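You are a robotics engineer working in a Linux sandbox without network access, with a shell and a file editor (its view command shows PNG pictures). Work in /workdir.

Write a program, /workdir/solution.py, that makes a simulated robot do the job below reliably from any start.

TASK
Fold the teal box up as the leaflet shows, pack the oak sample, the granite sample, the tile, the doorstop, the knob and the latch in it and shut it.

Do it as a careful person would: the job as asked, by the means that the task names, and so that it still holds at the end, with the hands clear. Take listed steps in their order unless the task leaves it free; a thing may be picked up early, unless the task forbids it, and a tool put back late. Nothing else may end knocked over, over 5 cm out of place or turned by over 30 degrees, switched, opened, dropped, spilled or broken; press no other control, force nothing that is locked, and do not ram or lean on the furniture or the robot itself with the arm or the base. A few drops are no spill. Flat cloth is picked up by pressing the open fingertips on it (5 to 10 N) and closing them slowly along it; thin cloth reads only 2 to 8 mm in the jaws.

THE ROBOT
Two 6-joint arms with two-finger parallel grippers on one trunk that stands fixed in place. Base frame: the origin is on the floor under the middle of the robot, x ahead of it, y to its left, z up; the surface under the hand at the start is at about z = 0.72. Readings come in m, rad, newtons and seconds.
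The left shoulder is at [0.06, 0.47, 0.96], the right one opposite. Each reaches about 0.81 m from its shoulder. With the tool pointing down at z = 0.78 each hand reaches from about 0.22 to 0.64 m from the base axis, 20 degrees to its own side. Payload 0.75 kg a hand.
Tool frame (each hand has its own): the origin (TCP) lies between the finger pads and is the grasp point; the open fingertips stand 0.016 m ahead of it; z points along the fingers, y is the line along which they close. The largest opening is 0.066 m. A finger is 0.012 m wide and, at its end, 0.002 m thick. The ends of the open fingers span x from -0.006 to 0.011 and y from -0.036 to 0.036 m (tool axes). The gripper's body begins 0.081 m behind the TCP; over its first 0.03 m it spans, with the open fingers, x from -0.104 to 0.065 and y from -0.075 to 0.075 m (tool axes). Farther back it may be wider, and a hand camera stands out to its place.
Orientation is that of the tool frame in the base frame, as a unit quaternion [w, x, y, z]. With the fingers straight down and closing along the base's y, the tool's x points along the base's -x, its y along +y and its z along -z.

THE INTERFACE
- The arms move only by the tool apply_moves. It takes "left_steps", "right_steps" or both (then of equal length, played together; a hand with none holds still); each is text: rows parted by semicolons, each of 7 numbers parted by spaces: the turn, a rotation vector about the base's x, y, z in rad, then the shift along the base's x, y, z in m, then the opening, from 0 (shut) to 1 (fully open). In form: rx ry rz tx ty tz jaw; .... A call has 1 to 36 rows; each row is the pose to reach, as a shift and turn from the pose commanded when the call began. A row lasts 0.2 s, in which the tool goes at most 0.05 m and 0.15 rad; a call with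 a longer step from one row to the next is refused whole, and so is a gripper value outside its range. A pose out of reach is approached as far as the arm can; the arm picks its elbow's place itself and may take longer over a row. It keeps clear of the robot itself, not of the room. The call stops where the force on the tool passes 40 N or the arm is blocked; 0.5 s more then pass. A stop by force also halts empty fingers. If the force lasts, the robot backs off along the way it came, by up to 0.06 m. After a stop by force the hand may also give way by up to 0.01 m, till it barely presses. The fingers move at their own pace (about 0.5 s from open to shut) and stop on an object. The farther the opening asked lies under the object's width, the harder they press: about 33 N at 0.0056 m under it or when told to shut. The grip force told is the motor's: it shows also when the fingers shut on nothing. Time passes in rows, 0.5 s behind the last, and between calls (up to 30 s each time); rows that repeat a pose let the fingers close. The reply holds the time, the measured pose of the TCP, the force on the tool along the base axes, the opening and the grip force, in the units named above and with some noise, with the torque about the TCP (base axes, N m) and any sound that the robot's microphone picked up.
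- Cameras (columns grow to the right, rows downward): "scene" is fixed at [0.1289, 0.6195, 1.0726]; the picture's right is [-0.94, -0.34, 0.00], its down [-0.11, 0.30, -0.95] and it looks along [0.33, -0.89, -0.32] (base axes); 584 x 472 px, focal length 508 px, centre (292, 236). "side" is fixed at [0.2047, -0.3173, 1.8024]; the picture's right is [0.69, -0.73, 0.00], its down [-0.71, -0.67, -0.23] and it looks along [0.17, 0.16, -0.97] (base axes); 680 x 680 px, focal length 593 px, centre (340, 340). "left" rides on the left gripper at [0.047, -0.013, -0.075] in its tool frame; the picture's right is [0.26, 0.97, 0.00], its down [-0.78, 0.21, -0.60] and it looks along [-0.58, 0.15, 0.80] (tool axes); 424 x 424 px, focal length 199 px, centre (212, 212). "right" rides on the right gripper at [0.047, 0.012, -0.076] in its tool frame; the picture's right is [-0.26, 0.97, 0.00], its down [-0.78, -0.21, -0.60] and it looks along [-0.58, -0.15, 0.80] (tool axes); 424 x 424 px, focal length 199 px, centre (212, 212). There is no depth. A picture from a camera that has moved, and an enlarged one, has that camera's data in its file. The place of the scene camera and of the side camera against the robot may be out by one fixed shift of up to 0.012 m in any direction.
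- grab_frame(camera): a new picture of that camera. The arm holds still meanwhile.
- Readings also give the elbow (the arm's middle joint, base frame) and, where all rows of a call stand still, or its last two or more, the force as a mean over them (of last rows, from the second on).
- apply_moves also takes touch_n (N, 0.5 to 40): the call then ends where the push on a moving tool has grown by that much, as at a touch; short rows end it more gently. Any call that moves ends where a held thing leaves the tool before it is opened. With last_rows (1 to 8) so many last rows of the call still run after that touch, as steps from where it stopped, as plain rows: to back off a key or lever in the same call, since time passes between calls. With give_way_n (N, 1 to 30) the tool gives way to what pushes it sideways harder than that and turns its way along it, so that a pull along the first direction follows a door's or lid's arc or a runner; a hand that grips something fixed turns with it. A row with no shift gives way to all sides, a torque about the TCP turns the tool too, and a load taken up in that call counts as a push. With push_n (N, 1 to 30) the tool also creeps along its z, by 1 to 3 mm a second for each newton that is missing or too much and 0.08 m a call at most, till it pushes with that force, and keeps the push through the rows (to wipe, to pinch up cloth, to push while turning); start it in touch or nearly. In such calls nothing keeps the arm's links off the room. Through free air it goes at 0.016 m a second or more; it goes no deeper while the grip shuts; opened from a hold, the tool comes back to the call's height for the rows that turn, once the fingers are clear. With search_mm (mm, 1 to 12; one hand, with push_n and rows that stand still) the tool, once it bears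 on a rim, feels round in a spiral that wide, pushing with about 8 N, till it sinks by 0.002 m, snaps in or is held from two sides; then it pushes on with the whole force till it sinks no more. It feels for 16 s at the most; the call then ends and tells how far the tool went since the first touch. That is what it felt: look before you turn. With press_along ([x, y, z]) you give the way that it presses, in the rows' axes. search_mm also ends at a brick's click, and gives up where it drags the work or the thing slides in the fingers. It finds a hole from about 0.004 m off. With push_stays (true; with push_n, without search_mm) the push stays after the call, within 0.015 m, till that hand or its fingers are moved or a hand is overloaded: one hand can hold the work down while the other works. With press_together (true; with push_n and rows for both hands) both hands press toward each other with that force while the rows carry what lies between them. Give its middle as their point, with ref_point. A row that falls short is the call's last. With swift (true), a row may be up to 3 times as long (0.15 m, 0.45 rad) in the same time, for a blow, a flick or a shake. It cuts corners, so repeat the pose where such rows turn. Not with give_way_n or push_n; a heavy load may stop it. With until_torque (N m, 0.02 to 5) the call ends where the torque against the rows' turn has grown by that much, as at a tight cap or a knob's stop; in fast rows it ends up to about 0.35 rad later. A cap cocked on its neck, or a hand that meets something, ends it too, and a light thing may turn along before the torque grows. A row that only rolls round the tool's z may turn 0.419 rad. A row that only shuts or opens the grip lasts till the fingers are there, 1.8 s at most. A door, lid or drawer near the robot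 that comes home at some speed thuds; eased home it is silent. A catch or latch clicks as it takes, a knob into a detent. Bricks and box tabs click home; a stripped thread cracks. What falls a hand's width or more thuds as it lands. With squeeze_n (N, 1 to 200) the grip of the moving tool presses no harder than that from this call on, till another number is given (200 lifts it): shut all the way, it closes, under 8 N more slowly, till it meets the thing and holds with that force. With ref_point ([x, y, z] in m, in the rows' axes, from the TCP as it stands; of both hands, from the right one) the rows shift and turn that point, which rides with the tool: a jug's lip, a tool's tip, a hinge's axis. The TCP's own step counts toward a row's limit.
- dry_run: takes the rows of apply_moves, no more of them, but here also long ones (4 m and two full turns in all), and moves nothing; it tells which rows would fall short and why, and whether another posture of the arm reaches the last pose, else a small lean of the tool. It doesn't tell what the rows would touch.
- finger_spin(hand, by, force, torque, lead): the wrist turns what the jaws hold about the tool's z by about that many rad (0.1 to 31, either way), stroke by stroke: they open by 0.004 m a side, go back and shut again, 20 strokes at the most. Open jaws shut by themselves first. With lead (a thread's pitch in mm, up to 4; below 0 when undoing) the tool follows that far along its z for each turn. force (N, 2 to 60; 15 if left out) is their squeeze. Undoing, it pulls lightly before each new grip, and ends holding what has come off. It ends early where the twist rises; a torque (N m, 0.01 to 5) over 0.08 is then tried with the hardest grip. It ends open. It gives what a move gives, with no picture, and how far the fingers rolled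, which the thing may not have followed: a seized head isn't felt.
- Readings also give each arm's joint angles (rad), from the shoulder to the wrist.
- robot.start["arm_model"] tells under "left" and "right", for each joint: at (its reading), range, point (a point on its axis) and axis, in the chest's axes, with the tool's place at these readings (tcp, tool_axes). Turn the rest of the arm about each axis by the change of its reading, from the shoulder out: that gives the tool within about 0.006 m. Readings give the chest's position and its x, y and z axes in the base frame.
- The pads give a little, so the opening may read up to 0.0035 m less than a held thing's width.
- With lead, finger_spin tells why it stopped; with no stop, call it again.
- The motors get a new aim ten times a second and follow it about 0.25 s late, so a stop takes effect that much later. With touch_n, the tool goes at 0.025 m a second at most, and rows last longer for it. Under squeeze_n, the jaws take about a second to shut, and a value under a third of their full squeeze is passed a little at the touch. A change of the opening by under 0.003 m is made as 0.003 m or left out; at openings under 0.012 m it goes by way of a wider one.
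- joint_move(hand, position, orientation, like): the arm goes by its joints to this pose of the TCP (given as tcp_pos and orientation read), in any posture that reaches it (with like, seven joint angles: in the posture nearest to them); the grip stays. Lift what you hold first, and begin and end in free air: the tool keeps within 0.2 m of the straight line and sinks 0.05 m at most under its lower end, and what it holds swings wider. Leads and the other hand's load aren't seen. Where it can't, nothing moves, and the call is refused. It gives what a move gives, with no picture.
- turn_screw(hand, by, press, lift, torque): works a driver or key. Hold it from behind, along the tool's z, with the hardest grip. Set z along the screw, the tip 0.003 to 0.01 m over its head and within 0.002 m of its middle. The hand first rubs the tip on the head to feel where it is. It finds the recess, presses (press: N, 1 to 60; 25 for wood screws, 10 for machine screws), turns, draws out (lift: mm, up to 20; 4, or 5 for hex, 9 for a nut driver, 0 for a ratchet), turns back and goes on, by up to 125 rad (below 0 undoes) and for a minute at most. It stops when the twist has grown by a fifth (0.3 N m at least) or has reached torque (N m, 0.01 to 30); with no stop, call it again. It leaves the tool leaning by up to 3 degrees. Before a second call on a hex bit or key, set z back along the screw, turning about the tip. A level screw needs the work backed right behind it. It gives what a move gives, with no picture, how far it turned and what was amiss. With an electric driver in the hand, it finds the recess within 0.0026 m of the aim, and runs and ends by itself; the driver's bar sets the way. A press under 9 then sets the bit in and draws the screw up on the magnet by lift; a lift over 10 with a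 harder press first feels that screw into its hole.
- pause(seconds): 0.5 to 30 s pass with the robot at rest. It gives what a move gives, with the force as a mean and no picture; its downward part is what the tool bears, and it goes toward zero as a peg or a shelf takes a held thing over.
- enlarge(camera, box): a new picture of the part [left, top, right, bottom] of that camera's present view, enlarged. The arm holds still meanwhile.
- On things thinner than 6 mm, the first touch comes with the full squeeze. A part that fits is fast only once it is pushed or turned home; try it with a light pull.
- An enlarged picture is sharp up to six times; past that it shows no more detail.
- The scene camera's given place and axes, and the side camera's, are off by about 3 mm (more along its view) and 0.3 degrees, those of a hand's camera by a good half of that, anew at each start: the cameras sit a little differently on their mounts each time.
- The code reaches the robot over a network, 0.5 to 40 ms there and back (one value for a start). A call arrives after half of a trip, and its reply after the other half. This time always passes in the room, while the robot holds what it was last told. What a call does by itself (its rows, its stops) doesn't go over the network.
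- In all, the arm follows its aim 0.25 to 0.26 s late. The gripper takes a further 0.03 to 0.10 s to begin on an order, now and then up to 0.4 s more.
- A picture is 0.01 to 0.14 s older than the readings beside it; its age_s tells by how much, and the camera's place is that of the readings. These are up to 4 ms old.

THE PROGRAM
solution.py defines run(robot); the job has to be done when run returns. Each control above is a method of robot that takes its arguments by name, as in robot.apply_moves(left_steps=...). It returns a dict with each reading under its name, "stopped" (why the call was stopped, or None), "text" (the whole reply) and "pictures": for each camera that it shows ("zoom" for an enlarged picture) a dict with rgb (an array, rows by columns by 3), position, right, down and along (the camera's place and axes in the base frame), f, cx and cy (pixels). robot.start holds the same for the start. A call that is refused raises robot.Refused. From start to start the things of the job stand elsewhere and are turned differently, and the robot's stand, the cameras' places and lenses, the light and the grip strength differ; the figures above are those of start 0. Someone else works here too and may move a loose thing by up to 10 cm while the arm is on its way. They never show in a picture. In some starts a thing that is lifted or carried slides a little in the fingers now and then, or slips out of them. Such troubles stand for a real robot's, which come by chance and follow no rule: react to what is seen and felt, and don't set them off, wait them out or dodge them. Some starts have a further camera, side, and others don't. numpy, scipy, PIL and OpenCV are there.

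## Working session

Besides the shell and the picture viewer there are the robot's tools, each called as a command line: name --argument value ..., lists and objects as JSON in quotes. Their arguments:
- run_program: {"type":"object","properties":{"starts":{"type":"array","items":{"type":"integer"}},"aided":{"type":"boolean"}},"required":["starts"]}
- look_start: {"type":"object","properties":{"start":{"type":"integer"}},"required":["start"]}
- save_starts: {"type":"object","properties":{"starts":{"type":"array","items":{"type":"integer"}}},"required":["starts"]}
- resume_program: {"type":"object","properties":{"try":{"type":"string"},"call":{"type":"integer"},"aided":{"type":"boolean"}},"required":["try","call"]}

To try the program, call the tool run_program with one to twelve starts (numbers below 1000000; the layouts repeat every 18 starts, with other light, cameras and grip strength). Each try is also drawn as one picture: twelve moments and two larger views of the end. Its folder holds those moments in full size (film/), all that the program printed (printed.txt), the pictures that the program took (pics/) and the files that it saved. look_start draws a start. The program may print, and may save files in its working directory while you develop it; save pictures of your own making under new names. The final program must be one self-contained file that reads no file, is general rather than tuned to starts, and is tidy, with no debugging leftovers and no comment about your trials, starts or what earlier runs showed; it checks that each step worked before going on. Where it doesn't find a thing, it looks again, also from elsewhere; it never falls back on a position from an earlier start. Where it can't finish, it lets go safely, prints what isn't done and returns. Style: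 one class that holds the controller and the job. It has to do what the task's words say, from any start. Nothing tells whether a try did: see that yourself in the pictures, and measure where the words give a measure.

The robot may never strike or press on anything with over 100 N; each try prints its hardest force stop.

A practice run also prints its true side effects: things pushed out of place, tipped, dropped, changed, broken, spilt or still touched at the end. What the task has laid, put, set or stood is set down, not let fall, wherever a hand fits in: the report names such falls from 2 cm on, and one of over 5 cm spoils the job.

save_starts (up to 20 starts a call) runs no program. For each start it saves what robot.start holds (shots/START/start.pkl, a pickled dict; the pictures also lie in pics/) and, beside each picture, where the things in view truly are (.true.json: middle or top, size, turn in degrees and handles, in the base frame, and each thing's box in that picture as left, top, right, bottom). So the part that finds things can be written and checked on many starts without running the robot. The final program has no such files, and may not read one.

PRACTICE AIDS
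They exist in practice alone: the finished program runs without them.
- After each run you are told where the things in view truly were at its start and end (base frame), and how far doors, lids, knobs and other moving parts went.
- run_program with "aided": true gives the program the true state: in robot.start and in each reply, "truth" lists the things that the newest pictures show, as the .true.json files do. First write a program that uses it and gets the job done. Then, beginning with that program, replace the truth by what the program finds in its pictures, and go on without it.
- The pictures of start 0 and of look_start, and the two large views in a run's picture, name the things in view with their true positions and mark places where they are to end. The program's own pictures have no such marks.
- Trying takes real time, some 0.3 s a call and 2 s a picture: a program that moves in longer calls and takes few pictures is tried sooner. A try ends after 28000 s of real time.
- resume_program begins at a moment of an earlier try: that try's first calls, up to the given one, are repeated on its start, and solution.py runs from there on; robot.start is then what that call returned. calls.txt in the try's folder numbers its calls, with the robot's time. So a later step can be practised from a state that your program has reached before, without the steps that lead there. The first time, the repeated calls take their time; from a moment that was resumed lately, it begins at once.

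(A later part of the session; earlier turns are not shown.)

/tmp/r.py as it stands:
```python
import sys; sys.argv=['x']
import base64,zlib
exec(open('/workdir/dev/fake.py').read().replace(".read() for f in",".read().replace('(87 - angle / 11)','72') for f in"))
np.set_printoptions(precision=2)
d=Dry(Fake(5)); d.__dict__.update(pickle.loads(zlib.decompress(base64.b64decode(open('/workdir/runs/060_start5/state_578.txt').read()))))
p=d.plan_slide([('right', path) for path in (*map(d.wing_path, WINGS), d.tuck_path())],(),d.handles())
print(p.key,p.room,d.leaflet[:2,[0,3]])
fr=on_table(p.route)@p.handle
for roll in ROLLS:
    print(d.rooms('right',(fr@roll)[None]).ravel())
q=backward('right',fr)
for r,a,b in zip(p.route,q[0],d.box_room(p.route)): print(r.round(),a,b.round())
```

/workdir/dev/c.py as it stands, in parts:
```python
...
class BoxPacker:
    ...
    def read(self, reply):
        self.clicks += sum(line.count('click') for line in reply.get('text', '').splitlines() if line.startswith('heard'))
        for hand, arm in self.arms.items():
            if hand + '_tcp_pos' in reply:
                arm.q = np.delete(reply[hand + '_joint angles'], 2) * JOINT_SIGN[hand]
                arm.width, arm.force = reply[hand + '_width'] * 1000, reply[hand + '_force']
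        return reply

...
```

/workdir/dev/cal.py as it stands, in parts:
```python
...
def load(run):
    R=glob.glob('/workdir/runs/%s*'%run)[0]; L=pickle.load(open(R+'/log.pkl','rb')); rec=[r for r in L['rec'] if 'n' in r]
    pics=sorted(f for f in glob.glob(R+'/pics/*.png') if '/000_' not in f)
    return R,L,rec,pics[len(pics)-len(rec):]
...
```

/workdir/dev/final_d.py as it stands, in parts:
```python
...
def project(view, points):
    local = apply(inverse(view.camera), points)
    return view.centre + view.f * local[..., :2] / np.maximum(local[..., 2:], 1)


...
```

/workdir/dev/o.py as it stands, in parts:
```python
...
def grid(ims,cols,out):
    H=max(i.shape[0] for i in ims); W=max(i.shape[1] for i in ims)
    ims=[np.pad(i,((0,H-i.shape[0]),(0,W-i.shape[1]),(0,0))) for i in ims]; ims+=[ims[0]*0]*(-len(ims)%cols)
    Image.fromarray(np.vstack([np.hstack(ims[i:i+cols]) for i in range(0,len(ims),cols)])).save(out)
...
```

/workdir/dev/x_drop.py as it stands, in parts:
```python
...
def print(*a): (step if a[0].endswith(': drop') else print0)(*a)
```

```bash
cd /workdir/dev; cat ../runs/107_start150/full.txt | cut -c1-260; ls ../runs/107_start150 | head -30
```

```text
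== 417 pack 
   421 spot tile by[3.1 1.0 0.2] err[-0.9 0.4 1.0]
    424 l move w66.0 e[1 1 1] F[5 -2 -3] box[1 -2 0 0] 
    427 l move w66.0 e[-1 1 -1] F[4 -2 -4] box[1 -2 0 0] 
    428 l jaws 0 w41.3 e[-1 2 -1] F[5 -2 0] box[1 -2 0 0] 
    429 l move w41.3 e[3 0 1] F[0 1 -4] box[1 -2 0 0] 
    436 l move w41.3 e[0 -1 0] F[-5 9 1] box[1 -2 0 0] 
    437 l move w41.3 e[0 1 2] F[-5 8 6] box[1 -2 0 0] 
    438 l jaws 50 w50.4 e[0 1 1] F[3 -6 -1] box[0 -2 0 0] 
    439 l move w50.4 e[2 -4 6] F[0 0 -4] box[0 -2 0 0]  tile(-50 47)
417 pack  tile:l[-1 0 1] LIFT tile o66 lean0 sc44 w41.3 | 
== 439 pack 
   443 spot knob by[1.0 -3.3 0.0] err[-0.7 -3.0 72.0]
    444 l move w55.9 e[1 -1 1] F[-8 4 2] box[0 -2 0 0] 
    448 l move w55.9 e[3 1 3] F[11 -5 -4] box[0 -2 0 0] 
    449 l jaws 0 w31.0 e[2 0 3] F[4 -1 -0] box[0 -2 0 0] 
    450 l move w31.0 e[2 1 2] F[1 -1 -4] box[0 -2 0 0] 
    458 l move w31.0 e[0 1 -2] F[-6 8 1] box[0 -2 0 0] 
    459 l move w31.0 e[0 0 3] F[-6 9 7] box[0 -2 0 0] 
    460 l jaws 40 w39.8 e[0 1 3] F[-3 5 0] box[0 -2 0 0] 
    461 l move w39.8 e[1 -2 8] F[4 -5 -2] box[0 -2 0 0]  knob(52 -9)
439 pack  knob:l[-1 -3] LIFT knob o56 lean30 sc34 w31.0 | 
== 461 pack 
   466 glance by[-5.4 0.7 0.2] err[-5.6 3.1 0.5] rim 81/89 inner 98/90 be+ 93/90 w+ -3/0
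    470 r move w25.9 e[0 -1 2] F[-7 -5 1] box[6 -3 -1 0] 
    471 r jaws 0 w2.9 e[0 -1 2] F[-4 -2 3] box[3 -3 -1 1] 
    472 r move w2.2 e[1 0 3] F[-7 -6 2] box[5 -4 0 4] 
    473 r move w2.2 e[4 -4 1] F[-7 -8 0] box[-27 29 6 4] 
    474 r move w2.2 e[6 -2 2] F[-3 -5 8] box[10 -5 -1 4] 
    475 r jaws 22 w22.1 e[6 -1 2] F[5 4 1] box[11 -6 0 0] 
    476 r move w22.1 e[3 -1 6] F[2 1 -3] box[11 -6 0 0] 
   481 survey at[351 -42 8] by[11 -2 -0] err[-1.1 2.1 -0.3] agree[0.99 0.99] rim 81/89 inner 98/90 be+ 93/90 w+ -3/0
   485 spot granite sample by[-0.3 1.0 -0.6] err[-1.6 1.5 0.4]
    488 l move w66.0 e[2 0 1] F[9 -7 -2] box[1 -2 0 0] 
    490 l move w66.0 e[-1 0 0] F[5 -4 -4] box[1 -2 0 0] 
    491 l jaws 0 w41.3 e[-1 2 2] F[2 -2 -0] box[1 -2 0 0] 
    492 l move w41.3 e[2 -1 5] F[0 0 -5] box[1 -2 0 0] 
    496 l jaws 0 w0.0 e[-5 1 1] F[2 -5 -2] box[1 -2 0 0] 
pack did not work: drop
    497 l move w0.0 e[2 -3 7] F[0 0 -3] box[1 -2 0 0] 
   502 survey at[350 -42 8] by[-1 0 0] err[-1.8 2.3 -0.1] agree[0.98 0.98] rim 81/90 inner 98/90 be+ 93/90 w+ -3/0
#0 gran at -4 35 12 tilt 0/180 0.95 err -9 -3 -1
461 pack  w2.9 >[340 -40 8] (481 err[-1 2 -0] rim 81/89 inner 98/90 a[0.99 0.99]) gran:l[-2 2 0] LIFT gran o66 lean0 sc44 w41.3 w0.0 (502 err[-2 2 -0] rim 81/90 inner 98/90 a[0.98 0.98]) things door[-3 1] latc[-1 6 1] gran[0 3 1] oak [-2 0 1] knob[1 2] tile[-1
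== 519 pack 
   523 spot granite sample by[-5.1 -4.5 0.2] err[-4.7 -1.8 0.8]
    527 l move w65.5 e[-1 3 -2] F[1 -3 1] box[1 -3 0 0] 
    528 l move w65.5 e[0 -1 0] F[-2 6 2] box[1 -3 0 0] 
    529 l jaws 0 w59.5 e[0 0 -1] F[-1 3 6] box[1 -3 0 0] 
    530 l move w59.5 e[-1 -1 -1] F[1 0 -5] box[1 -3 0 0] 
    536 l move w59.5 e[1 -1 1] F[-3 2 -0] box[1 -3 0 0] 
    537 l move w59.5 e[1 -2 -0] F[-4 3 5] box[1 -3 0 0] 
    538 l jaws 68 w66.0 e[0 -2 -0] F[-1 1 -0] box[1 -3 0 0] 
    539 l move w66.0 e[3 -4 3] F[-1 2 -4] box[1 -3 0 0] 
519 pack  gran:l[-5 -2 1] LIFT gran o66 lean0 sc37 w59.5 | 
== 539 pack 
   543 spot granite sample by[3.6 -5.4 -0.9] err[1.6 0.6 0.1]
    545 l move w66.0 e[0 0 -1] F[2 0 2] box[1 -3 0 0] 
    548 l move w66.0 e[-1 1 -2] F[-2 3 2] box[1 -3 0 0] 
    549 l jaws 0 w41.3 e[0 0 -1] F[-3 4 3] box[1 -3 0 0] 
    550 l move w41.3 e[-2 0 -2] F[0 1 -4] box[1 -3 0 0] 
    557 l move w41.3 e[1 0 2] F[2 -5 -4] box[1 -3 0 0] 
    558 l move w41.3 e[1 2 -1] F[-4 7 9] box[1 -3 0 0] 
    559 l jaws 50 w50.4 e[0 1 -0] F[2 -4 -1] box[1 -3 -1 0] 
    560 l move w50.4 e[3 -2 7] F[4 -8 -3] box[1 -3 -1 0]  gran(50 50)
539 pack  gran:l[2 1 0] LIFT gran o66 lean0 sc39 w41.3 | 
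== 560 pack 
   564 spot latch by[1.5 -7.3 -0.1] err[0.2 -0.9 1.1]
    567 l move w49.9 e[-1 1 2] F[5 -4 -3] box[1 -3 -1 0] 
    571 l move w49.9 e[0 1 -2] F[-5 4 0] box[1 -3 -1 0] 
    572 l jaws 0 w19.2 e[2 0 -1] F[-5 4 1] box[1 -3 -1 0] 
    573 l move w19.2 e[2 2 3] F[2 -3 -3] box[1 -3 -1 0] 
    577 l jaws 0 w0.0 e[-1 -3 0] F[-3 6 -1] box[1 -3 -1 0] 
pack did not work: drop
    578 l move w0.0 e[1 1 5] F[0 -1 -3] box[1 -3 -1 0] 
   584 survey at[351 -41 8] by[1 0 -0] err[-1.0 2.6 0.7] agree[0.98 0.98] rim 81/90 inner 98/90 be+ 92/90 w+ -3/0
#1 latc at -55 -17 13 tilt 9/0 0.74 err -9 -2 0
560 pack  latc:l[0 -1 1] LIFT latc o50 lean0 sc37 w19.2 w0.0 (584 err[-1 3 1] rim 81/90 inner 98/90 a[0.98 0.98]) things latc[1 0 1] door[-3 2] oak [-2 0 -0] knob[0 2] tile[-2 0 1] gran[1 4 -0] | 
== 603 pack 
   606 spot latch by[1.0 -1.3 0.0] err[2.5 -1.1 0.7]
    608 r move w49.7 e[1 0 1] F[-4 -4 1] box[1 -3 -1 0] 
    611 r move w49.7 e[-2 1 1] F[0 0 -4] box[1 -3 -1 0] 
    612 r jaws 0 w19.2 e[0 1 3] F[-1 -1 0] box[1 -3 -1 0] 
    613 r move w19.2 e[0 -2 1] F[-1 0 -4] box[1 -3 -1 0] 
    620 r move w19.2 e[0 0 1] F[-5 -5 1] box[1 -3 -1 0] 
    621 r move w19.2 e[0 0 3] F[-5 -5 9] box[1 -3 -1 0] 
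    622 r jaws 28 w28.1 e[0 0 3] F[-1 1 0] box[1 -3 -1 0] 
    623 r move w28.1 e[2 1 4] F[0 0 -3] box[1 -3 -1 0]  latc(2 -7)
603 pack  latc:r[2 -1 1] LIFT latc o50 lean0 sc34 w19.2 | 
== 623 pack 
   629 spot doorstop by[-1.2 -4.4 0.0] err[-4.3 -2.8 65.0]
    632 l move w66.0 e[2 0 1] F[-4 4 2] box[1 -3 -1 0] 
    634 l move w66.0 e[0 0 0] F[-2 1 2] box[1 -3 -1 0] 
    635 l move w65.5 e[-1 1 1] F[-8 9 14] box[1 -3 -1 0] 
    636 l jaws 0 w41.8 e[0 0 1] F[-5 6 13] box[1 -3 -1 0] 
    637 l move w41.8 e[0 0 0] F[-1 1 -4] box[1 -3 -1 0] 
    641 l jaws 0 w0.0 e[-6 1 -6] F[0 2 0] box[1 -3 -1 0]  knob(56 -10) latc(-17 -8)
pack did not work: drop
    642 l move w0.0 e[-3 1 -0] F[3 -6 -2] box[1 -3 -1 0] 
   647 survey at[351 -42 8] by[0 0 -0] err[-0.6 2.4 0.6] agree[0.99 0.99] rim 81/90 inner 98/90 w+ -3/0
#2 door at 20 -2 14 tilt 14/180 0.92 err 1 0 7
623 pack  door:l[-4 -3] LIFT door o66 lean30 sc34 w41.8 w0.0 (647 err[-1 2 1] rim 81/90 inner 98/90 a[0.99 0.99]) things oak [-2 0 1] door[0 3] knob[1 2] tile[-2 0 1] latc[-1 2 0] gran[0 5 -6] | 
== 664 pack 
    671 r move w66.0 e[2 0 2] F[0 -1 2] box[0 -2 -1 0] 
    674 r move w66.0 e[-2 0 -2] F[-2 -2 2] box[0 -2 -1 0] 
    675 r move w66.0 e[-1 1 -4] F[-2 -4 0] box[0 -2 -1 0] 
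    676 r jaws 0 w42.7 e[-1 1 -4] F[-5 -7 3] box[0 -2 -1 0] 
    677 r move w42.7 e[-1 2 1] F[2 1 -5] box[0 -2 -1 0] 
    681 r jaws 0 w0.0 e[-2 -4 0] F[0 1 -1] box[0 -2 -1 0] back 23
pack did not work: drop
    682 r move w0.0 e[-1 0 5] F[1 1 -3] box[0 -2 -1 0] 
   687 survey at[351 -42 8] by[0 0 0] err[-1.0 2.2 0.6] agree[0.98 0.98] rim 81/90 inner 98/90 w+ -3/0
#3 door at 108 -114 20 tilt 9/116 0.09 err -178 152 -5
#4 door at 108 -114 20 tilt 8/116 0.16 err -178 147 -4
664 pack  LIFT door* o66 lean14 sc30 w42.7 w0.0 (687 err[-1 2 1] rim 81/90 inner 98/90 a[0.98 0.98]) things door[-17 50] oak [-2 0 1] knob[-1 2] tile[-1 -1 1] latc[0 1 1] gran[0 0 1] | 
Not done (not to be seen: doorstop): the box is not shut; not packed: oak sample, doorstop.
    747 r move w66.0 e[-3 -2 -3] F[2 2 -3] box[1 -2 -1 0] 
END calls 748 t 1372 cpu 38 {'gran': '50 50 12', 'tile': '-49 48 12', 'knob': '56 -10 14', 'latc': '-17 -8 13'} front 89 back 23 lid -2 tuck 0 w+ 0 w- 0
calls.txt
drops.pkl
film
film.png
full.txt
log.pkl
pics
printed.txt
solution.py
state_417.txt
state_439.txt
state_461.txt
state_519.txt
state_539.txt
state_560.txt
state_603.txt
state_623.txt
state_664.txt
steps.txt
```

```bash
cd /workdir/dev; cat t41.py; cat t40.py; python3 t41.py 107:3; cat c.py
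```

```text
"""t41 run:index ...: all views of these samples with their weights"""
exec(open('/workdir/dev/o.py').read())
rows=[]
for a in sys.argv[1:]:
    r,i=a.split(':'); d=pickle.load(open(glob.glob('/workdir/runs/%s*/drops.pkl'%r)[0],'rb'))[int(i)]
    n=d['name']; views=[]
    for v in d['views']:
        v=SimpleNamespace(**v); v.image=v.image.astype('float32'); views.append(prepare(v,v.fingers))
    others={k:(on_table(p)@shift(z=3) if np.ndim(p)==1 else p) for k,p in d['others'].items() if k!=n}
    sc,F=find_fallen(views,n,state_frames(d['state']),others,d['at']); a,b=[],[]
    for v in views:
        x,y=((project(v,1e3*np.array(d['tt'][n]['centre']))+.5)*2).astype(int)
        for im,out in ((v.image.astype('u1'),a),(cv2.cvtColor((127+127*v.weights).astype('u1'),cv2.COLOR_GRAY2RGB),b)):
            im=cv2.resize(im,None,fx=2,fy=2); P=(project(v,apply(F,BODIES[n].corners))+.5)*2
            cv2.polylines(im,[cv2.convexHull(P.astype('int32'))],True,(255,0,0),1)
            out.append(np.pad(im,((400,400),(400,400),(0,0)))[y+320:y+480,x+320:x+480])
    rows+=a+[a[0]*0]*(6-len(a))+b+[a[0]*0]*(6-len(a))
grid(rows,6,'/tmp/a.png')
exec(open('/workdir/dev/o.py').read())
ims=[]
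for f in [f for a in sys.argv[1:] for f in sorted(glob.glob('/workdir/runs/%s*/drops.pkl'%a))]:
    for d in pickle.load(open(f,'rb')):
        n=d['name']; views=[]
        for v in d['views']:
            v=SimpleNamespace(**v); v.image=v.image.astype('float32'); views.append(prepare(v,v.fingers))
        others={k:(on_table(p)@shift(z=3) if np.ndim(p)==1 else p) for k,p in d['others'].items() if k!=n}
        t0=time.time(); sc,F=find_fallen(views,n,state_frames(d['state']),others,d['at']); t=d['tt'][n]
        c=apply(F,vec(0,0,KINDS[n].height/2)); tilt=np.degrees(np.arccos(F[2,2])); yaw=np.degrees(np.arctan2(F[1,0],F[0,0]))
        print('%-6s %.2f err'%(n[:5],sc),c-1e3*np.array(t['centre']),'boxerr',(d['state'][:2]-d['tplace'][:2]),'tilt %.0f/%.0f yaw %.0f'%(tilt,t['tilt'],(yaw-t['yaw']+90)%180-90),'%.1fs'%(time.time()-t0))
        for v in views[::2][:2]+views[-1:]:
            im=cv2.resize(v.image.astype('u1'),None,fx=2,fy=2); P=(project(v,apply(F,BODIES[n].corners))+.5)*2
            cv2.polylines(im,[cv2.convexHull(P.astype('int32'))],True,(255,255,0),1); x,y=P.mean(0).astype(int)
            ims.append(np.pad(im,((300,300),(300,300),(0,0)))[y+210:y+390,x+210:x+390])
grid(ims,6,'/tmp/a.png')


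class Slip(Exception):
    """A step went otherwise than it should; it can be tried again."""


class OutOfReach(Slip):
    """A hand did not get to where it should."""


class Stuck(Exception):
    """The job cannot go on."""


class BoxPacker:
    """Folds the mailer box, packs it and shuts it, going by what the cameras on the hands see."""

    # ------------------------------------------------------------ driving the arms
    def __init__(self, robot):
        self.robot = robot
        self.arms = {hand: SimpleNamespace(errors=np.zeros(12), offset=np.zeros(6), way=np.zeros(6), trim=np.zeros((2, 6)),
                                           push=np.zeros(3), roll=ROLLS[0], jaw=OPEN) for hand in HANDS}
        self.place = vec(0, 0, 0)
        self.bends = dict.fromkeys(PANELS, 0.0)
        self.leaflet = on_table((NEAREST_LEAFLET, 0, 0)) @ np.diag((1, 9, 1, 1))
        self.table = None
        self.things = {}
        self.packed = {}
        self.unset = set()  # things that were lifted and not set down again
        self.tilts = {}  # for things that do not lie flat, their frame against that of a flat one
        self.tries = collections.Counter()
        self.attempt = 0
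        self.clicks = 0
        self.squared = False
        self.doubts = []
        self.handling = False
        self.read(robot.start)
        for hand in HANDS:
            self.lose_track(hand)

    @property
    def box(self):
        return on_table(self.place)

    @property
    def locked(self):
        return self.clicks >= 2 and self.bends['front'] > 75

    def height(self, **bends):
        return max(rim_points({**self.bends, **bends})[:, 2].max(), 25)

    def read(self, reply):
        self.clicks += sum(line.count('click') for line in reply.get('text', '').splitlines() if line.startswith('heard'))
        for hand, arm in self.arms.items():
            if hand + '_tcp_pos' in reply:
                arm.q = np.delete(reply[hand + '_joint angles'], 2) * JOINT_SIGN[hand]
                arm.width, arm.force = reply[hand + '_width'] * 1000, reply[hand + '_force']
        return reply

    def hand(self, hand):
        """Where a hand is, in the base frame."""
        return forward(hand, self.arms[hand].q + self.arms[hand].offset)

    def aim(self, hand):
        return forward(hand, self.arms[hand].want + self.arms[hand].offset)

    def lose_track(self, hand):
        """After a stop, an arm's command is only known to lie near its reading."""
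        arm = self.arms[hand]
        arm.command, arm.want = forward(hand, arm.q) @ inverse(TIPS), arm.q
        arm.push, arm.lost = np.zeros(3), True

    def reset(self, hand, q):
        """Go by the joints to a posture, so that the command is known again."""
        arm, tcp = self.arms[hand], forward(hand, q) @ inverse(TIPS)
        before = arm.q
        reply = self.read(self.robot.joint_move(
            hand=hand, position=list(tcp[:3, 3] / 1000), like=list(np.insert(q * JOINT_SIGN[hand], 2, 0)),
            orientation=list(np.roll(Rotation.from_matrix(tcp[:3, :3]).as_quat(), 1))))
        self.lose_track(hand)
        if reply['stopped']:
            raise Slip(reply['stopped'])
        arm.command, arm.way, arm.lost = tcp, np.sign(arm.q - before), False

    def lead(self, hand, q):
        """How far the command has to lead the joints, against their friction and the wanted push."""
        arm, frames, rates = self.arms[hand], chain(hand, q), joint_rates(hand, q)
        points, tips, along = frames[:6, :3, 3], frames[6, :3, 3], frames[6, :3, 2]
        weight = 1.2 * points[2] + 0.9 * (tips - 215 * along) + 1.1 * (tips - 125 * along) - 3.2 * points[1]
        load = -np.cross(rates[1, 3:], weight)[2] / 1040
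        rising = vec(2.2, -4.5 * load, 1, 3.5, 3, 3) / 1000 + arm.trim[0]
        falling = vec(-2.2, -29.5 * load, -13, -2.5, -5, -4) / 1000 + arm.trim[1]
        return (rising * (1 + arm.way) + falling * (1 - arm.way)) / 2 + rates[:, :3] @ arm.push / JOINT_STIFFNESS

    def command(self, hand, q):
        arm = self.arms[hand]
        arm.way = np.clip(arm.way + (q - arm.want) / 0.0007, -1, 1)
        arm.want = q
        return forward(hand, q + self.lead(hand, q)) @ inverse(TIPS)

    def send(self, hand, commands, **options):
        """Play commanded frames of the TCP; tells whether one of them was out of reach."""
        arm, rows, short = self.arms[hand], [], False
        last = arm.command
        for command in commands:
            distance, angle = gap(last, command)
            count = int(max(distance / 48, angle / 8.2)) + 1
            rows += [blend(last, command, (i + 1) / count) for i in range(count)]
            last = command
        for i in range(0, len(rows), 36):
            text = '; '.join(' '.join('%.5f' % value for value in (
                *turn_between(arm.command, row), *(row - arm.command)[:3, 3] / 1000, arm.jaw / OPEN))
                for row in rows[i:i + 36])
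            reply = self.read(self.robot.apply_moves(**{hand + '_steps': text}, **options))
            arm.command = rows[i:i + 36][-1]
            short |= 'out of reach' in reply['text']
            if reply['stopped']:
                for either in HANDS:
                    self.lose_track(either)
                raise Slip(reply['stopped'])
        arm.lost |= short
        return short

    def move(self, hand, path, step=30.0, twist=6.0, push=None, settle=False, frame=None):
        """Take a hand through frames given in the box's frame; `push` is the force to end with."""
        arm = self.arms[hand]
        last, goals = self.aim(hand), []
        for goal in (self.box if frame is None else frame) @ np.reshape(path, (-1, 4, 4)) @ arm.roll:
            distance, angle = gap(last, goal)
            count = int(max(distance / step, angle / twist)) + 1
            goals += [blend(last, goal, (i + 1) / count) for i in range(count)]
            last = goal
        pushes = [arm.push] * len(goals)
        if push is not None:
            push = self.box[:3, :3] @ (vec(0, 0, -push) if np.isscalar(push) else vec(*push))
            goals += goals[-1:] * (3 - len(goals))
            pushes = np.linspace(arm.push, push, len(goals) + 1)[1:]
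        commands = []
        for goal, arm.push in zip(goals, pushes):
            q = follow(hand, goal, arm.want + arm.offset) - arm.offset
            for between in np.linspace(arm.want, q, int(np.abs(q - arm.want).max() / 0.18) + 2)[1:]:
                commands.append(self.command(hand, between))
        if self.send(hand, commands) and gap(self.hand(hand), self.aim(hand))[0] > 10:
            self.lose_track(hand)
            raise OutOfReach('a pose was out of reach')
        if settle:
            self.settle(hand)

    def settle(self, hand):
        """Work off what is left between a free hand and its aim."""
        arm = self.arms[hand]
        for tries in range(3):
            distance, angle = gap(self.hand(hand), self.aim(hand))
            if distance < 1.2 and angle < 0.8 or tries == 2 and distance < 3:
                return
            if distance > 18 or distance > 7 and arm.force @ (self.hand(hand) - self.aim(hand))[:3, 3] > 14 * distance:
                raise Slip('the %s hand met something on its way' % hand)
            error = arm.want - arm.q
            large = np.abs(error) > vec(1, 0.8, 1, 2.5, 2, 4) / 1000
            gain = np.where(error * arm.way > 0, 0.9, 0.5)
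            arm.trim[(arm.way < 0) * 1, np.arange(6)] += np.clip(error, -0.008, 0.008) * large * gain
            arm.trim = np.clip(arm.trim, -0.012, 0.012)
            arm.way = np.where(large, np.sign(error), arm.way)
            self.send(hand, [self.command(hand, arm.want)])

    def press(self, hand, frame, newtons):
        """Press a hand down at a frame, till about this force is felt."""
        push = newtons / 4
        for _ in range(3):
            self.move(hand, frame, push=push)
            missing = newtons - self.arms[hand].force[2]
            if missing < 3:
                return
            push = min(push + 0.8 * missing, 30)

    def jaws(self, hand, width, squeeze=200):
        arm = self.arms[hand]
        arm.jaw = min(width, OPEN)
        self.send(hand, [arm.command], squeeze_n=squeeze)
        return arm.width

    def grip(self, hand, least, most, squeeze=200):
        """Shut the jaws on something that should be this thick."""
        if not least < self.jaws(hand, 0, squeeze) < most:
            raise Slip('the %s hand holds %.1f mm' % (hand, self.arms[hand].width))

    def wait(self, seconds):
        self.read(self.robot.pause(seconds=seconds))

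    def glide(self, hand, postures):
        if len(postures):
            self.send(hand, [self.command(hand, q - self.arms[hand].offset) for q in postures])

    def rise(self, hand, height):
        arm = self.arms[hand]
        arm.push = np.zeros(3)
        self.glide(hand, lift(hand, arm.want + arm.offset, height)[1:])

    def travel(self, hand, goal):
        """By the joints to a posture in the air, in an arc that is high enough to pass the box and the leaflet."""
        arm = self.arms[hand]
        if arm.lost:
            self.lose_track(hand)
            with contextlib.suppress(self.robot.Refused):
                self.reset(hand, arm.q - vec(0, 0.03, 0, 0, 0, 0))
        start = arm.want + arm.offset
        shares = np.linspace(0, 1, int(np.abs(goal - start).max() / 0.13) + 2)
        for arc in (0, 0.08, 0.16, 0.28, 0.4):
            path = start + np.outer(shares, goal - start)
            path[:, 1] -= arc * np.minimum(2 * np.sin(np.pi * shares), 1)
            points = apply(np.array([forward(hand, q) for q in path]), np.r_[HAND_HULL, [(0, 0, 10)]])
            margins = np.minimum(points[..., 2] - TABLE - self.height(), self.clearance(points)).min(1)
            if np.all(margins > np.minimum(np.interp(shares, (0, 1), margins[[0, -1]]) - 4, 25)):
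                break
        self.glide(hand, path[1:])
        if arm.lost or np.abs(arm.q - arm.want).max() > 0.4:
            self.reset(hand, arm.want)

    def choose_posture(self, hand, path, rolls):
        """The roll of the hand and the posture to begin a path in: roomy all along, and near the present one."""
        paths = np.array([path @ roll for roll in rolls])
        rooms, firsts = self.rooms(hand, paths), backward(hand, paths[:, 0])
        if rooms.max() < -8:
            raise Slip('there is no room for the %s hand' % hand)
        scores = np.minimum(rooms, 18) - np.abs(firsts - self.arms[hand].q).sum(-1)
        wrist, roll = np.unravel_index(scores.argmax(), scores.shape)
        return rolls[roll], firsts[wrist, roll]

    def approach(self, hand, path, width, frame=None, rolls=ROLLS, height=None):
        """Bring a hand from above to the first frame of a path."""
        arm, height = self.arms[hand], height or self.height() + 45
        roll, posture = self.choose_posture(hand, (self.box if frame is None else frame) @ np.array(path), rolls)
        self.rise(hand, height)
        arm.roll, arm.jaw = roll, min(width, OPEN)
        descent = lift(hand, posture, height)[::-1]
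        self.travel(hand, descent[0])
        self.glide(hand, descent[1:])

    def park(self, hand):
        spot = shift(300, 420 if hand == 'left' else -420, 1020)
        if gap(self.hand(hand), spot)[0] > 20:
            self.approach(hand, [spot @ DOWN], OPEN, BASE)

    def let_go(self):
        """Loosen both hands from whatever they touch and draw them back; one that holds the box down goes last."""
        for hand, arm in sorted(self.arms.items(), key=lambda item: -item[1].width):
            for _ in range(3):
                try:
                    if self.hand(hand)[2, 3] < TABLE + 260:
                        if arm.jaw < 0.9 * arm.width - 0.7:
                            self.jaws(hand, arm.width + 16)
                        away = shift(z=10) @ self.aim(hand) @ shift(z=-45)
                        if self.room(hand, away[None], ROLLS[:1]) > -5:
                            self.move(hand, away @ arm.roll, push=0, frame=BASE)
                        self.rise(hand, self.height() + 60)
                    break
                except Slip:
                    continue

    # ------------------------------------------------------------ finding room
    def clearance(self, points):
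        """Distance of points from the leaflet, which leans back from its foot."""
        ahead, aside, height = np.moveaxis(apply(inverse(self.leaflet), points), -1, 0)
        return np.maximum(0.8 * (0.73 * height - ahead), np.maximum(np.abs(aside) - 215, height - 270))

    def rooms(self, hand, paths):
        """Least margin of paths (..., n, 4, 4) to the joints' limits, the robot's plate, the leaflet and the table.

        The first axis tells which way the wrist is bent. A nearly straight wrist rolls fast and feels false forces."""
        q = np.unwrap(backward(hand, paths), axis=-2) - self.arms[hand].offset
        joints = np.minimum(q - JOINT_LOW, JOINT_HIGH - q) * vec(100, 250, 80, 150, 100, 150)
        joints[..., 3::2] *= np.minimum(np.abs(q[..., 4:5]), 0.7)
        joints[..., 4] = np.minimum(joints[..., 4], 55 * np.abs(q[..., 4]) + 1)
        swing = np.abs(np.diff(q[..., 3], prepend=q[..., :1, 3])).max(-1)
        points = apply(paths, HAND_HULL)
        around = np.minimum(self.clearance(points), points[..., 2] - TABLE + 5).min((-1, -2))
        rooms = np.minimum(np.minimum(joints.min((-1, -2)), 25 * (2 - swing)), around)
        near = (rooms > -15) & (points[..., 0].min((-1, -2)) < PLATE_FRONT + 45)
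        x, _, z = np.moveaxis(apply(forward(hand, q[near]), OPEN_HULL), -1, 0)  # the robot goes by its own readings
        rooms[near] = np.minimum(rooms[near], np.maximum(x - PLATE_FRONT, z - PLATE_TOP).min((-1, -2)) + 4)
        return rooms

    def room(self, hand, paths, rolls=ROLLS):
        return np.max([self.rooms(hand, paths @ roll) for roll in rolls], (0, 1))

    def in_tray(self, place):
        return np.abs(apply(inverse(self.box), vec(*place[:2], TABLE))[:2]).max() < 96

    def gaps_to(self, places, points):
        """How far the low parts of the box, at these places, stay from points of the table (last axis)."""
        rim = rim_points(self.bends)
        local = apply(inverse(on_table(places)), np.insert(points, 2, TABLE, 1))[..., :2]
        apart = cKDTree(rim[rim[:, 2] < 35, :2]).query(local, distance_upper_bound=220)[0]
        return np.where(np.abs(local).max(-1) < 100, 0, apart)

    def box_room(self, places, support=(), berth=0.0):
        """Least margin of the box at these places to what is around it, beyond a berth for the things.

        The floor and the panels named need the table under them."""
        frames = on_table(places)
        points = apply(frames, rim_points(self.bends))
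        room = np.minimum(self.clearance(points), np.where(points[..., 2] > TABLE + 30, points[..., 0] - PLATE_FRONT, 99)).min(-1)
        for name, place in self.things.items():
            if not self.in_tray(place):
                room = np.minimum(room, self.gaps_to(places, place[None, :2])[:, 0] - KINDS[name].radius - berth)
        corners = np.concatenate([PANELS[name].outline for name in ('floor', *support)])
        return np.minimum(room, within(self.table, apply(frames, np.insert(corners, 2, 0, 1))).min(-1) + 15)

    def room_for(self, places, needs, support=(), berth=0.0):
        """Least margin at each place of the box, for these (hand, path) needs."""
        room = self.box_room(places, support, berth)
        for hand, path in needs:
            good = room > -15
            room[good] = np.minimum(room[good], self.room(hand, on_table(places[good])[:, None] @ np.array(path)))
        return room

    def handles(self):
        """Grips on the side walls to slide the box by: the wall, the hand's angle, and the place along the wall.

        The hand leans outward, so that it leaves a wall at the outer end of its play, clear of the lid's wings."""
        raised = self.bends['back'] + self.bends['lid']
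        sides = sorted((side for side in SIDES if self.bends[side] > RAISED), key=lambda side: self.bends[side] < 60)
        keys = [(side, np.clip(self.bends[side], 65, 82), ahead * PANELS[side].hinge[1, 1])
                for side in sides for ahead in (0, -45, 45) if raised < 78 + ahead / 2]
        return {key: facing(PANELS[key[0]].hinge, key[1], HANDLE, key[2]) for key in keys}

    @contextlib.contextmanager
    def holding_side(self, key, onward):
        """The right hand has a side wall by one of its handles meanwhile."""
        side, angle, along = key
        handle = self.handles()[key]
        self.watch()
        self.take_flap(side, angle, 49, HANDLE, onward, along)
        yield
        self.jaws('right', 22)
        self.move('right', handle @ shift(z=-50))
        self.survey({side: max(self.bends[side], 32)})

    def routes(self, place):
        """Ways for the box to a place: straight, or with one part of the change made first or last."""
        for first in ((0.5, 0.5, 0.5), (1, 0, 0), (0, 1, 0), (1, 1, 0), (0, 0, 1), (1, 0, 1), (0, 1, 1)):
            corners = (self.place, self.place + (place - self.place) * first, place)
            yield np.concatenate([np.linspace(a, b, int(np.abs((b - a) * (1, 1, 3)).max() / 20) + 2)
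                                  for a, b in zip(corners, corners[1:])])

    def plan_slide(self, needs, support, handles, berth=0.0):
        """The route and the handle that give these needs the most room; no route if the box stands well enough."""
        plan = SimpleNamespace(route=None, room=self.room_for(self.place[None], needs, support, berth)[0])
        if plan.room > 8.5 or not handles:
            return plan
        places = grid_of(range(270, 561, 10), range(-680, 61, 20), range(-56, 57, 8))
        rooms = np.concatenate([self.room_for(part, needs, support, berth) for part in np.array_split(places, 8)])
        scores = np.minimum(rooms, 28) - np.linalg.norm((places - self.place) * (1, 1, 3), axis=1) / 80
        best = plan.room + (5 if plan.room > 0 else 3)
        for i in np.argsort(-scores)[:60]:
            for route in self.routes(places[i]):
                if scores[i] <= best:
                    return plan
                passing = self.box_room(route, (), berth)
                score = scores[i] + 3 * min(passing.min() - min(passing[0], 6) + 1, 0)
                for key, handle in handles.items() if score > best else ():
                    path = on_table(route) @ handle
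                    path = np.r_[path[:1] @ shift(z=-50), path, path[-1:] @ shift(z=-50)]
                    room = self.room('right', path)
                    carried = min(score, 3 * room)
                    if carried > best and room > -4:
                        best, plan = carried, SimpleNamespace(route=route, room=rooms[i] + carried - scores[i], key=key,
                                                              handle=handle, path=inverse(self.box) @ path[1:-1])
        return plan

    def slide(self, plan):
        """Slide the box along a route, by the handle that the right hand holds."""
        route = plan.route + np.linspace(self.place - plan.route[0], 0, len(plan.route))
        frames = on_table(route) @ plan.handle
        step, twist = (10, 3) if self.packed else (21, 7)
        try:
            self.move('right', shift(z=1) @ frames, step=step, twist=twist, frame=BASE)
            self.place = route[-1]
        except OutOfReach:
            self.place = route[max(np.argmin([gap(frame, self.hand('right'))[0] for frame in frames]) - 1, 0)]
        self.move('right', plan.handle)

    def make_room(self, needs, support=(), clearing=True, berth=0.0):
        """Slide the box to where the hands can do what comes next; things that lie in its way are set aside."""
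        for _ in range(2):
            plan = self.plan_slide(needs, support, self.handles(), berth)
            if plan.room < 6 and self.things and clearing:
                free = self.plan_slide(needs, support, self.handles(), berth=-np.inf)
                if free.route is not None and free.room > plan.room + 4:
                    self.clear_way(free.route)
                    plan = self.plan_slide(needs, support, self.handles())
            if plan.route is None:
                return
            riding = {name: self.to_box(place) for name, place in self.things.items() if self.in_tray(place)}
            with self.holding_side(plan.key, plan.path):
                self.slide(plan)
            self.things.update({name: self.from_box(spot) for name, spot in riding.items()})
            if self.room_for(self.place[None], needs, support)[0] > 1:
                return
```

```bash
cd /workdir/dev; sed -n '/def next_step/,$p' s.py; cat r.py; grep -n "KINDS = " -A14 g.py; grep -n "def stowed" -A12 g.py
```

```text
    def next_step(self):
        """What is to be done next, with what, and the bends that it should leave; none once the box is shut."""
        bends = self.bends
        if bends['back'] > 70 and bends['lid'] > 52:
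            shut = bends['back'] + bends['lid'] > 177 and bends['tuck'] > 40
            return None if shut else (self.press_lid, (), SHUT)
        flat = [ear for ear in EARS if bends[PANELS[ear].parent] < 70]
        if flat:
            ear = max(flat, key=lambda name: bends[name] + bends[PANELS[name].parent])
            side = PANELS[ear].parent
            if bends[side] > RAISED:
                return self.stand_side, (side,), {side: 82, ear: bends[ear]}
            if bends[ear] > TIPPED:
                return self.raise_side, (ear,), {side: 24, ear: bends[ear]}
            ear = self.handiest_ear(flat)
            return self.tip_ear, (ear,), {ear: 23}
        if bends['front'] < 75:
            return self.front_step()
        if not self.locked:
            return self.lock_front, (), LOCKED
        if bends['back'] + 0.8 * bends['lid'] < 7:
            return self.start_back, (), {'back': 15, 'lid': -2}
        if not self.squared and self.tries['lock front', (), len(self.packed)] < 3:
            return self.lock_front, (), LOCKED
        if self.things:
            return self.pack, (), None
        for wing in WINGS:
            if bends[wing] < 85 - 2 * self.tries['bend wing', (wing,), len(KINDS)] and bends['tuck'] < 40:
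                return self.bend_wing, (wing,), {wing: 85, 'back': 21, 'lid': -3, 'tuck': min(bends['tuck'], 74) - 5}
        if bends['tuck'] < 55:
            return self.bend_tuck, (), {'tuck': 74, 'back': 21, 'lid': -3}
        return self.swing_lid, (), SHUT

    def front_step(self):
        bends = self.bends
        if bends['rim'] + bends['inner'] > 35 and bends['front'] > 20:
            return self.roll_in, (), LOCKED
        if bends['front'] > 33:
            return self.curl_rim, (), {'front': 43, 'rim': 52}
        if bends['front'] > RAISED:
            return self.raise_front, (), {'front': 44, 'rim': 2, 'front ear+': 88, 'front ear-': 88}
        for mark in '-+':
            ears = tuple(ear for ear in EARS if ear[-1] == mark and bends[ear] < 75)
            if ears:
                return self.turn_ears, ears, {'side' + mark: 82, **dict.fromkeys(ears, 89)}
        return self.start_front, (), {'front': 25, 'front ear-': 88, 'side-': 82}

    def perform(self, action, arguments, bends):
        """Do one step and look at what came of it."""
        try:
            action(*arguments)
            if bends or not self.things:
                self.survey(bends)
            return
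        except (Slip, self.robot.Refused) as trouble:
            print('%s did not work: %s' % (action.__name__.replace('_', ' '), trouble))
        for _ in range(3):
            with contextlib.suppress(Slip, self.robot.Refused):
                self.let_go()
                self.survey(bends)
                if self.handling or action == self.pack:
                    self.look_for_things()
                    self.handling = False
                return
        raise Stuck('the hands do not get to where they can see the box')

    def work(self):
        try:
            self.get_ready()
            while step := self.next_step():
                task = step[0].__name__.replace('_', ' '), step[1], len(self.packed)
                self.attempt = self.tries[task]
                self.tries[task] += 1
                if self.attempt >= MOST_TRIES:
                    raise Stuck('%s keeps failing' % task[0])
                self.perform(*step)
            print('The box is folded, packed and shut.')
        except (Stuck, Slip, self.robot.Refused) as trouble:
            left = [name for name in KINDS if name not in self.packed]
            print('Not done (%s): the box is %s; not packed: %s.' % (
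                trouble, 'not shut' if self.locked else 'neither folded up nor shut', ', '.join(left) or 'nothing'))
            self.let_go()
        for hand in HANDS:
            with contextlib.suppress(Slip, self.robot.Refused):
                self.park(hand)


def run(robot):
    BoxPacker(robot).work()
291:KINDS = {'oak sample': BLOCK, 'granite sample': BLOCK, 'tile': BLOCK,
292-         'doorstop': kind(disc(44), 22, 44, ((52, -62),), domed=True), 'knob': kind(disc(32), 22, 32, ((52, -14),), squeeze=10),
293-         'latch': kind(oblong(69, 44), 20, 20, ((0, -6),), hold=-8.0)}
294-LEANS = vec(0, 10, 20, 30, 40, 50, 54)
295-DEPTHS = vec(0, 1, 2, 3.5, 4.5, 5.5, -4)  # how far past a thing's middle the hand goes at each lean
296-HOVER = 70.0
297-
298-
299-def stowed(name, spots):
300-    """Whether a thing at these spots of the box lies in the tray, clear of where the lid's flaps come down."""
301-    x, y, _ = np.moveaxis(apply(on_table(spots), np.insert(KINDS[name].outline, 2, 0, 1)), -1, 0)
302-    return np.all((np.abs(x) < 85) & (y < 85) & (y > -105), axis=-1)
299:def stowed(name, spots):
300-    """Whether a thing at these spots of the box lies in the tray, clear of where the lid's flaps come down."""
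301-    x, y, _ = np.moveaxis(apply(on_table(spots), np.insert(KINDS[name].outline, 2, 0, 1)), -1, 0)
302-    return np.all((np.abs(x) < 85) & (y < 85) & (y > -105), axis=-1)
```

View /tmp/a.png

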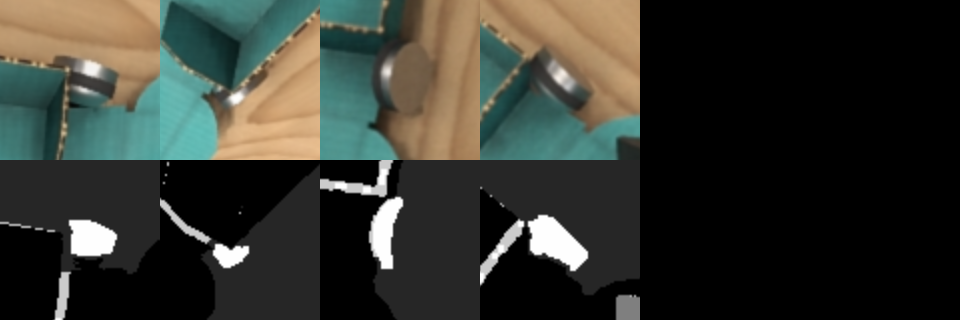

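```bash
cd /workdir/dev; ls ../runs/107_start150/film; cat > t42.py <<'E'
"""t42 run:index: whole views"""
exec(open('/workdir/dev/o.py').read())
rows=[]
for a in sys.argv[1:]:
    r,i=a.split(':'); d=pickle.load(open(glob.glob('/workdir/runs/%s*/drops.pkl'%r)[0],'rb'))[int(i)]
    n=d['name']; print(d['at'],d['tt'][n]['centre'])
    for v in d['views']:
        v=SimpleNamespace(**v); im=v.image.astype('u1').copy()
        x,y=((project(v,1e3*np.array(d['tt'][n]['centre'])))).astype(int); cv2.circle(im,(x,y),25,(255,0,0),1); rows.append(cv2.resize(im,(330,330),interpolation=cv2.INTER_AREA))
grid(rows,4,'/tmp/b.png')
E
python3 t42.py 107:3
```

```text
00_818s.png
01_863s.png
02_909s.png
03_957s.png
04_1007s.png
05_1061s.png
06_1061s.png
07_1117s.png
08_1176s.png
09_1238s.png
10_1306s.png
11_1372s.png
[455.9 -93.8 731. ] [0.473, -0.144, 0.74]
```

```bash
cd /workdir/dev; python3 t40.py 104 105 106 107
```

```text
knob   0.96 err [-9.3 -2.5  3.1] boxerr [-10.4  -1.7] tilt 4/0 yaw -90 2.5s
tile   0.90 err [-8.7 -2.2  0.8] boxerr [-9.4 -2.4] tilt 5/0 yaw -2 2.8s
doors  0.86 err [-9.7 -1.4  4. ] boxerr [-9.6 -2.6] tilt 17/0 yaw -2 2.5s
knob   0.95 err [-2.  -0.4  0.7] boxerr [-0.4  2.2] tilt 11/0 yaw -83 2.1s
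latch  0.77 err [-2.6 -1.9 -0.2] boxerr [-1.8  2.1] tilt 24/0 yaw 1 2.5s
grani  0.94 err [-2.8 -0.9  0.5] boxerr [-0.8  2.2] tilt 5/0 yaw -1 2.9s
doors  0.30 err [0.1 2.4 1.8] boxerr [-1.3  2.2] tilt 74/95 yaw 1 2.4s
oak s  0.69 err [-2.   2.1 -0.4] boxerr [-1.2  2.2] tilt 1/0 yaw 0 2.7s
grani  0.94 err [-12.2  -1.8   0.9] boxerr [-1.8  2.3] tilt 4/180 yaw 79 2.3s
latch  0.73 err [-8.6  0.4  0.2] boxerr [-1.   2.6] tilt 12/0 yaw -3 2.9s
doors  0.92 err [0.1 2.7 7.1] boxerr [-0.6  2.4] tilt 14/180 yaw -54 2.3s
doors  0.10 err [-179.5  155.4   -6.6] boxerr [-1.   2.2] tilt 1/116 yaw -3 2.0s
doors  0.16 err [-179.7  151.    -5. ] boxerr [-1.   2.2] tilt 6/116 yaw -36 4.5s
```

View /tmp/b.png

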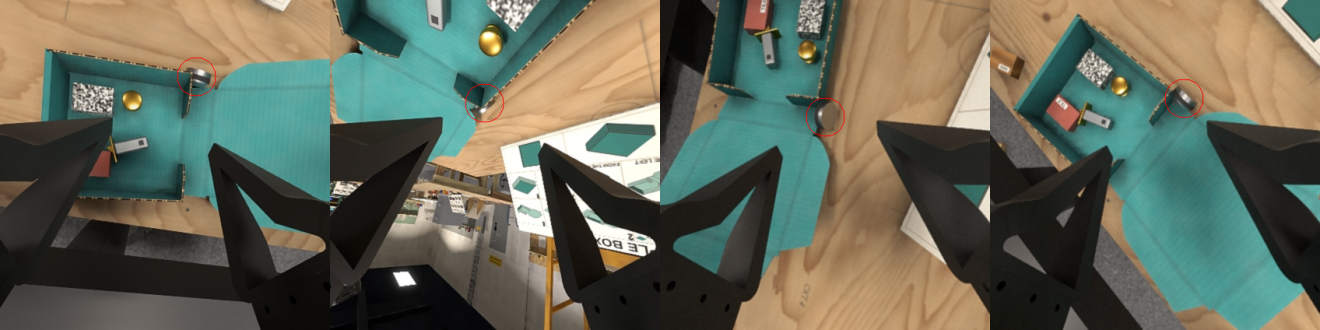

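```bash
cd /workdir/dev; python3 t41.py 107:0 107:1
```

```text
(no output)
```

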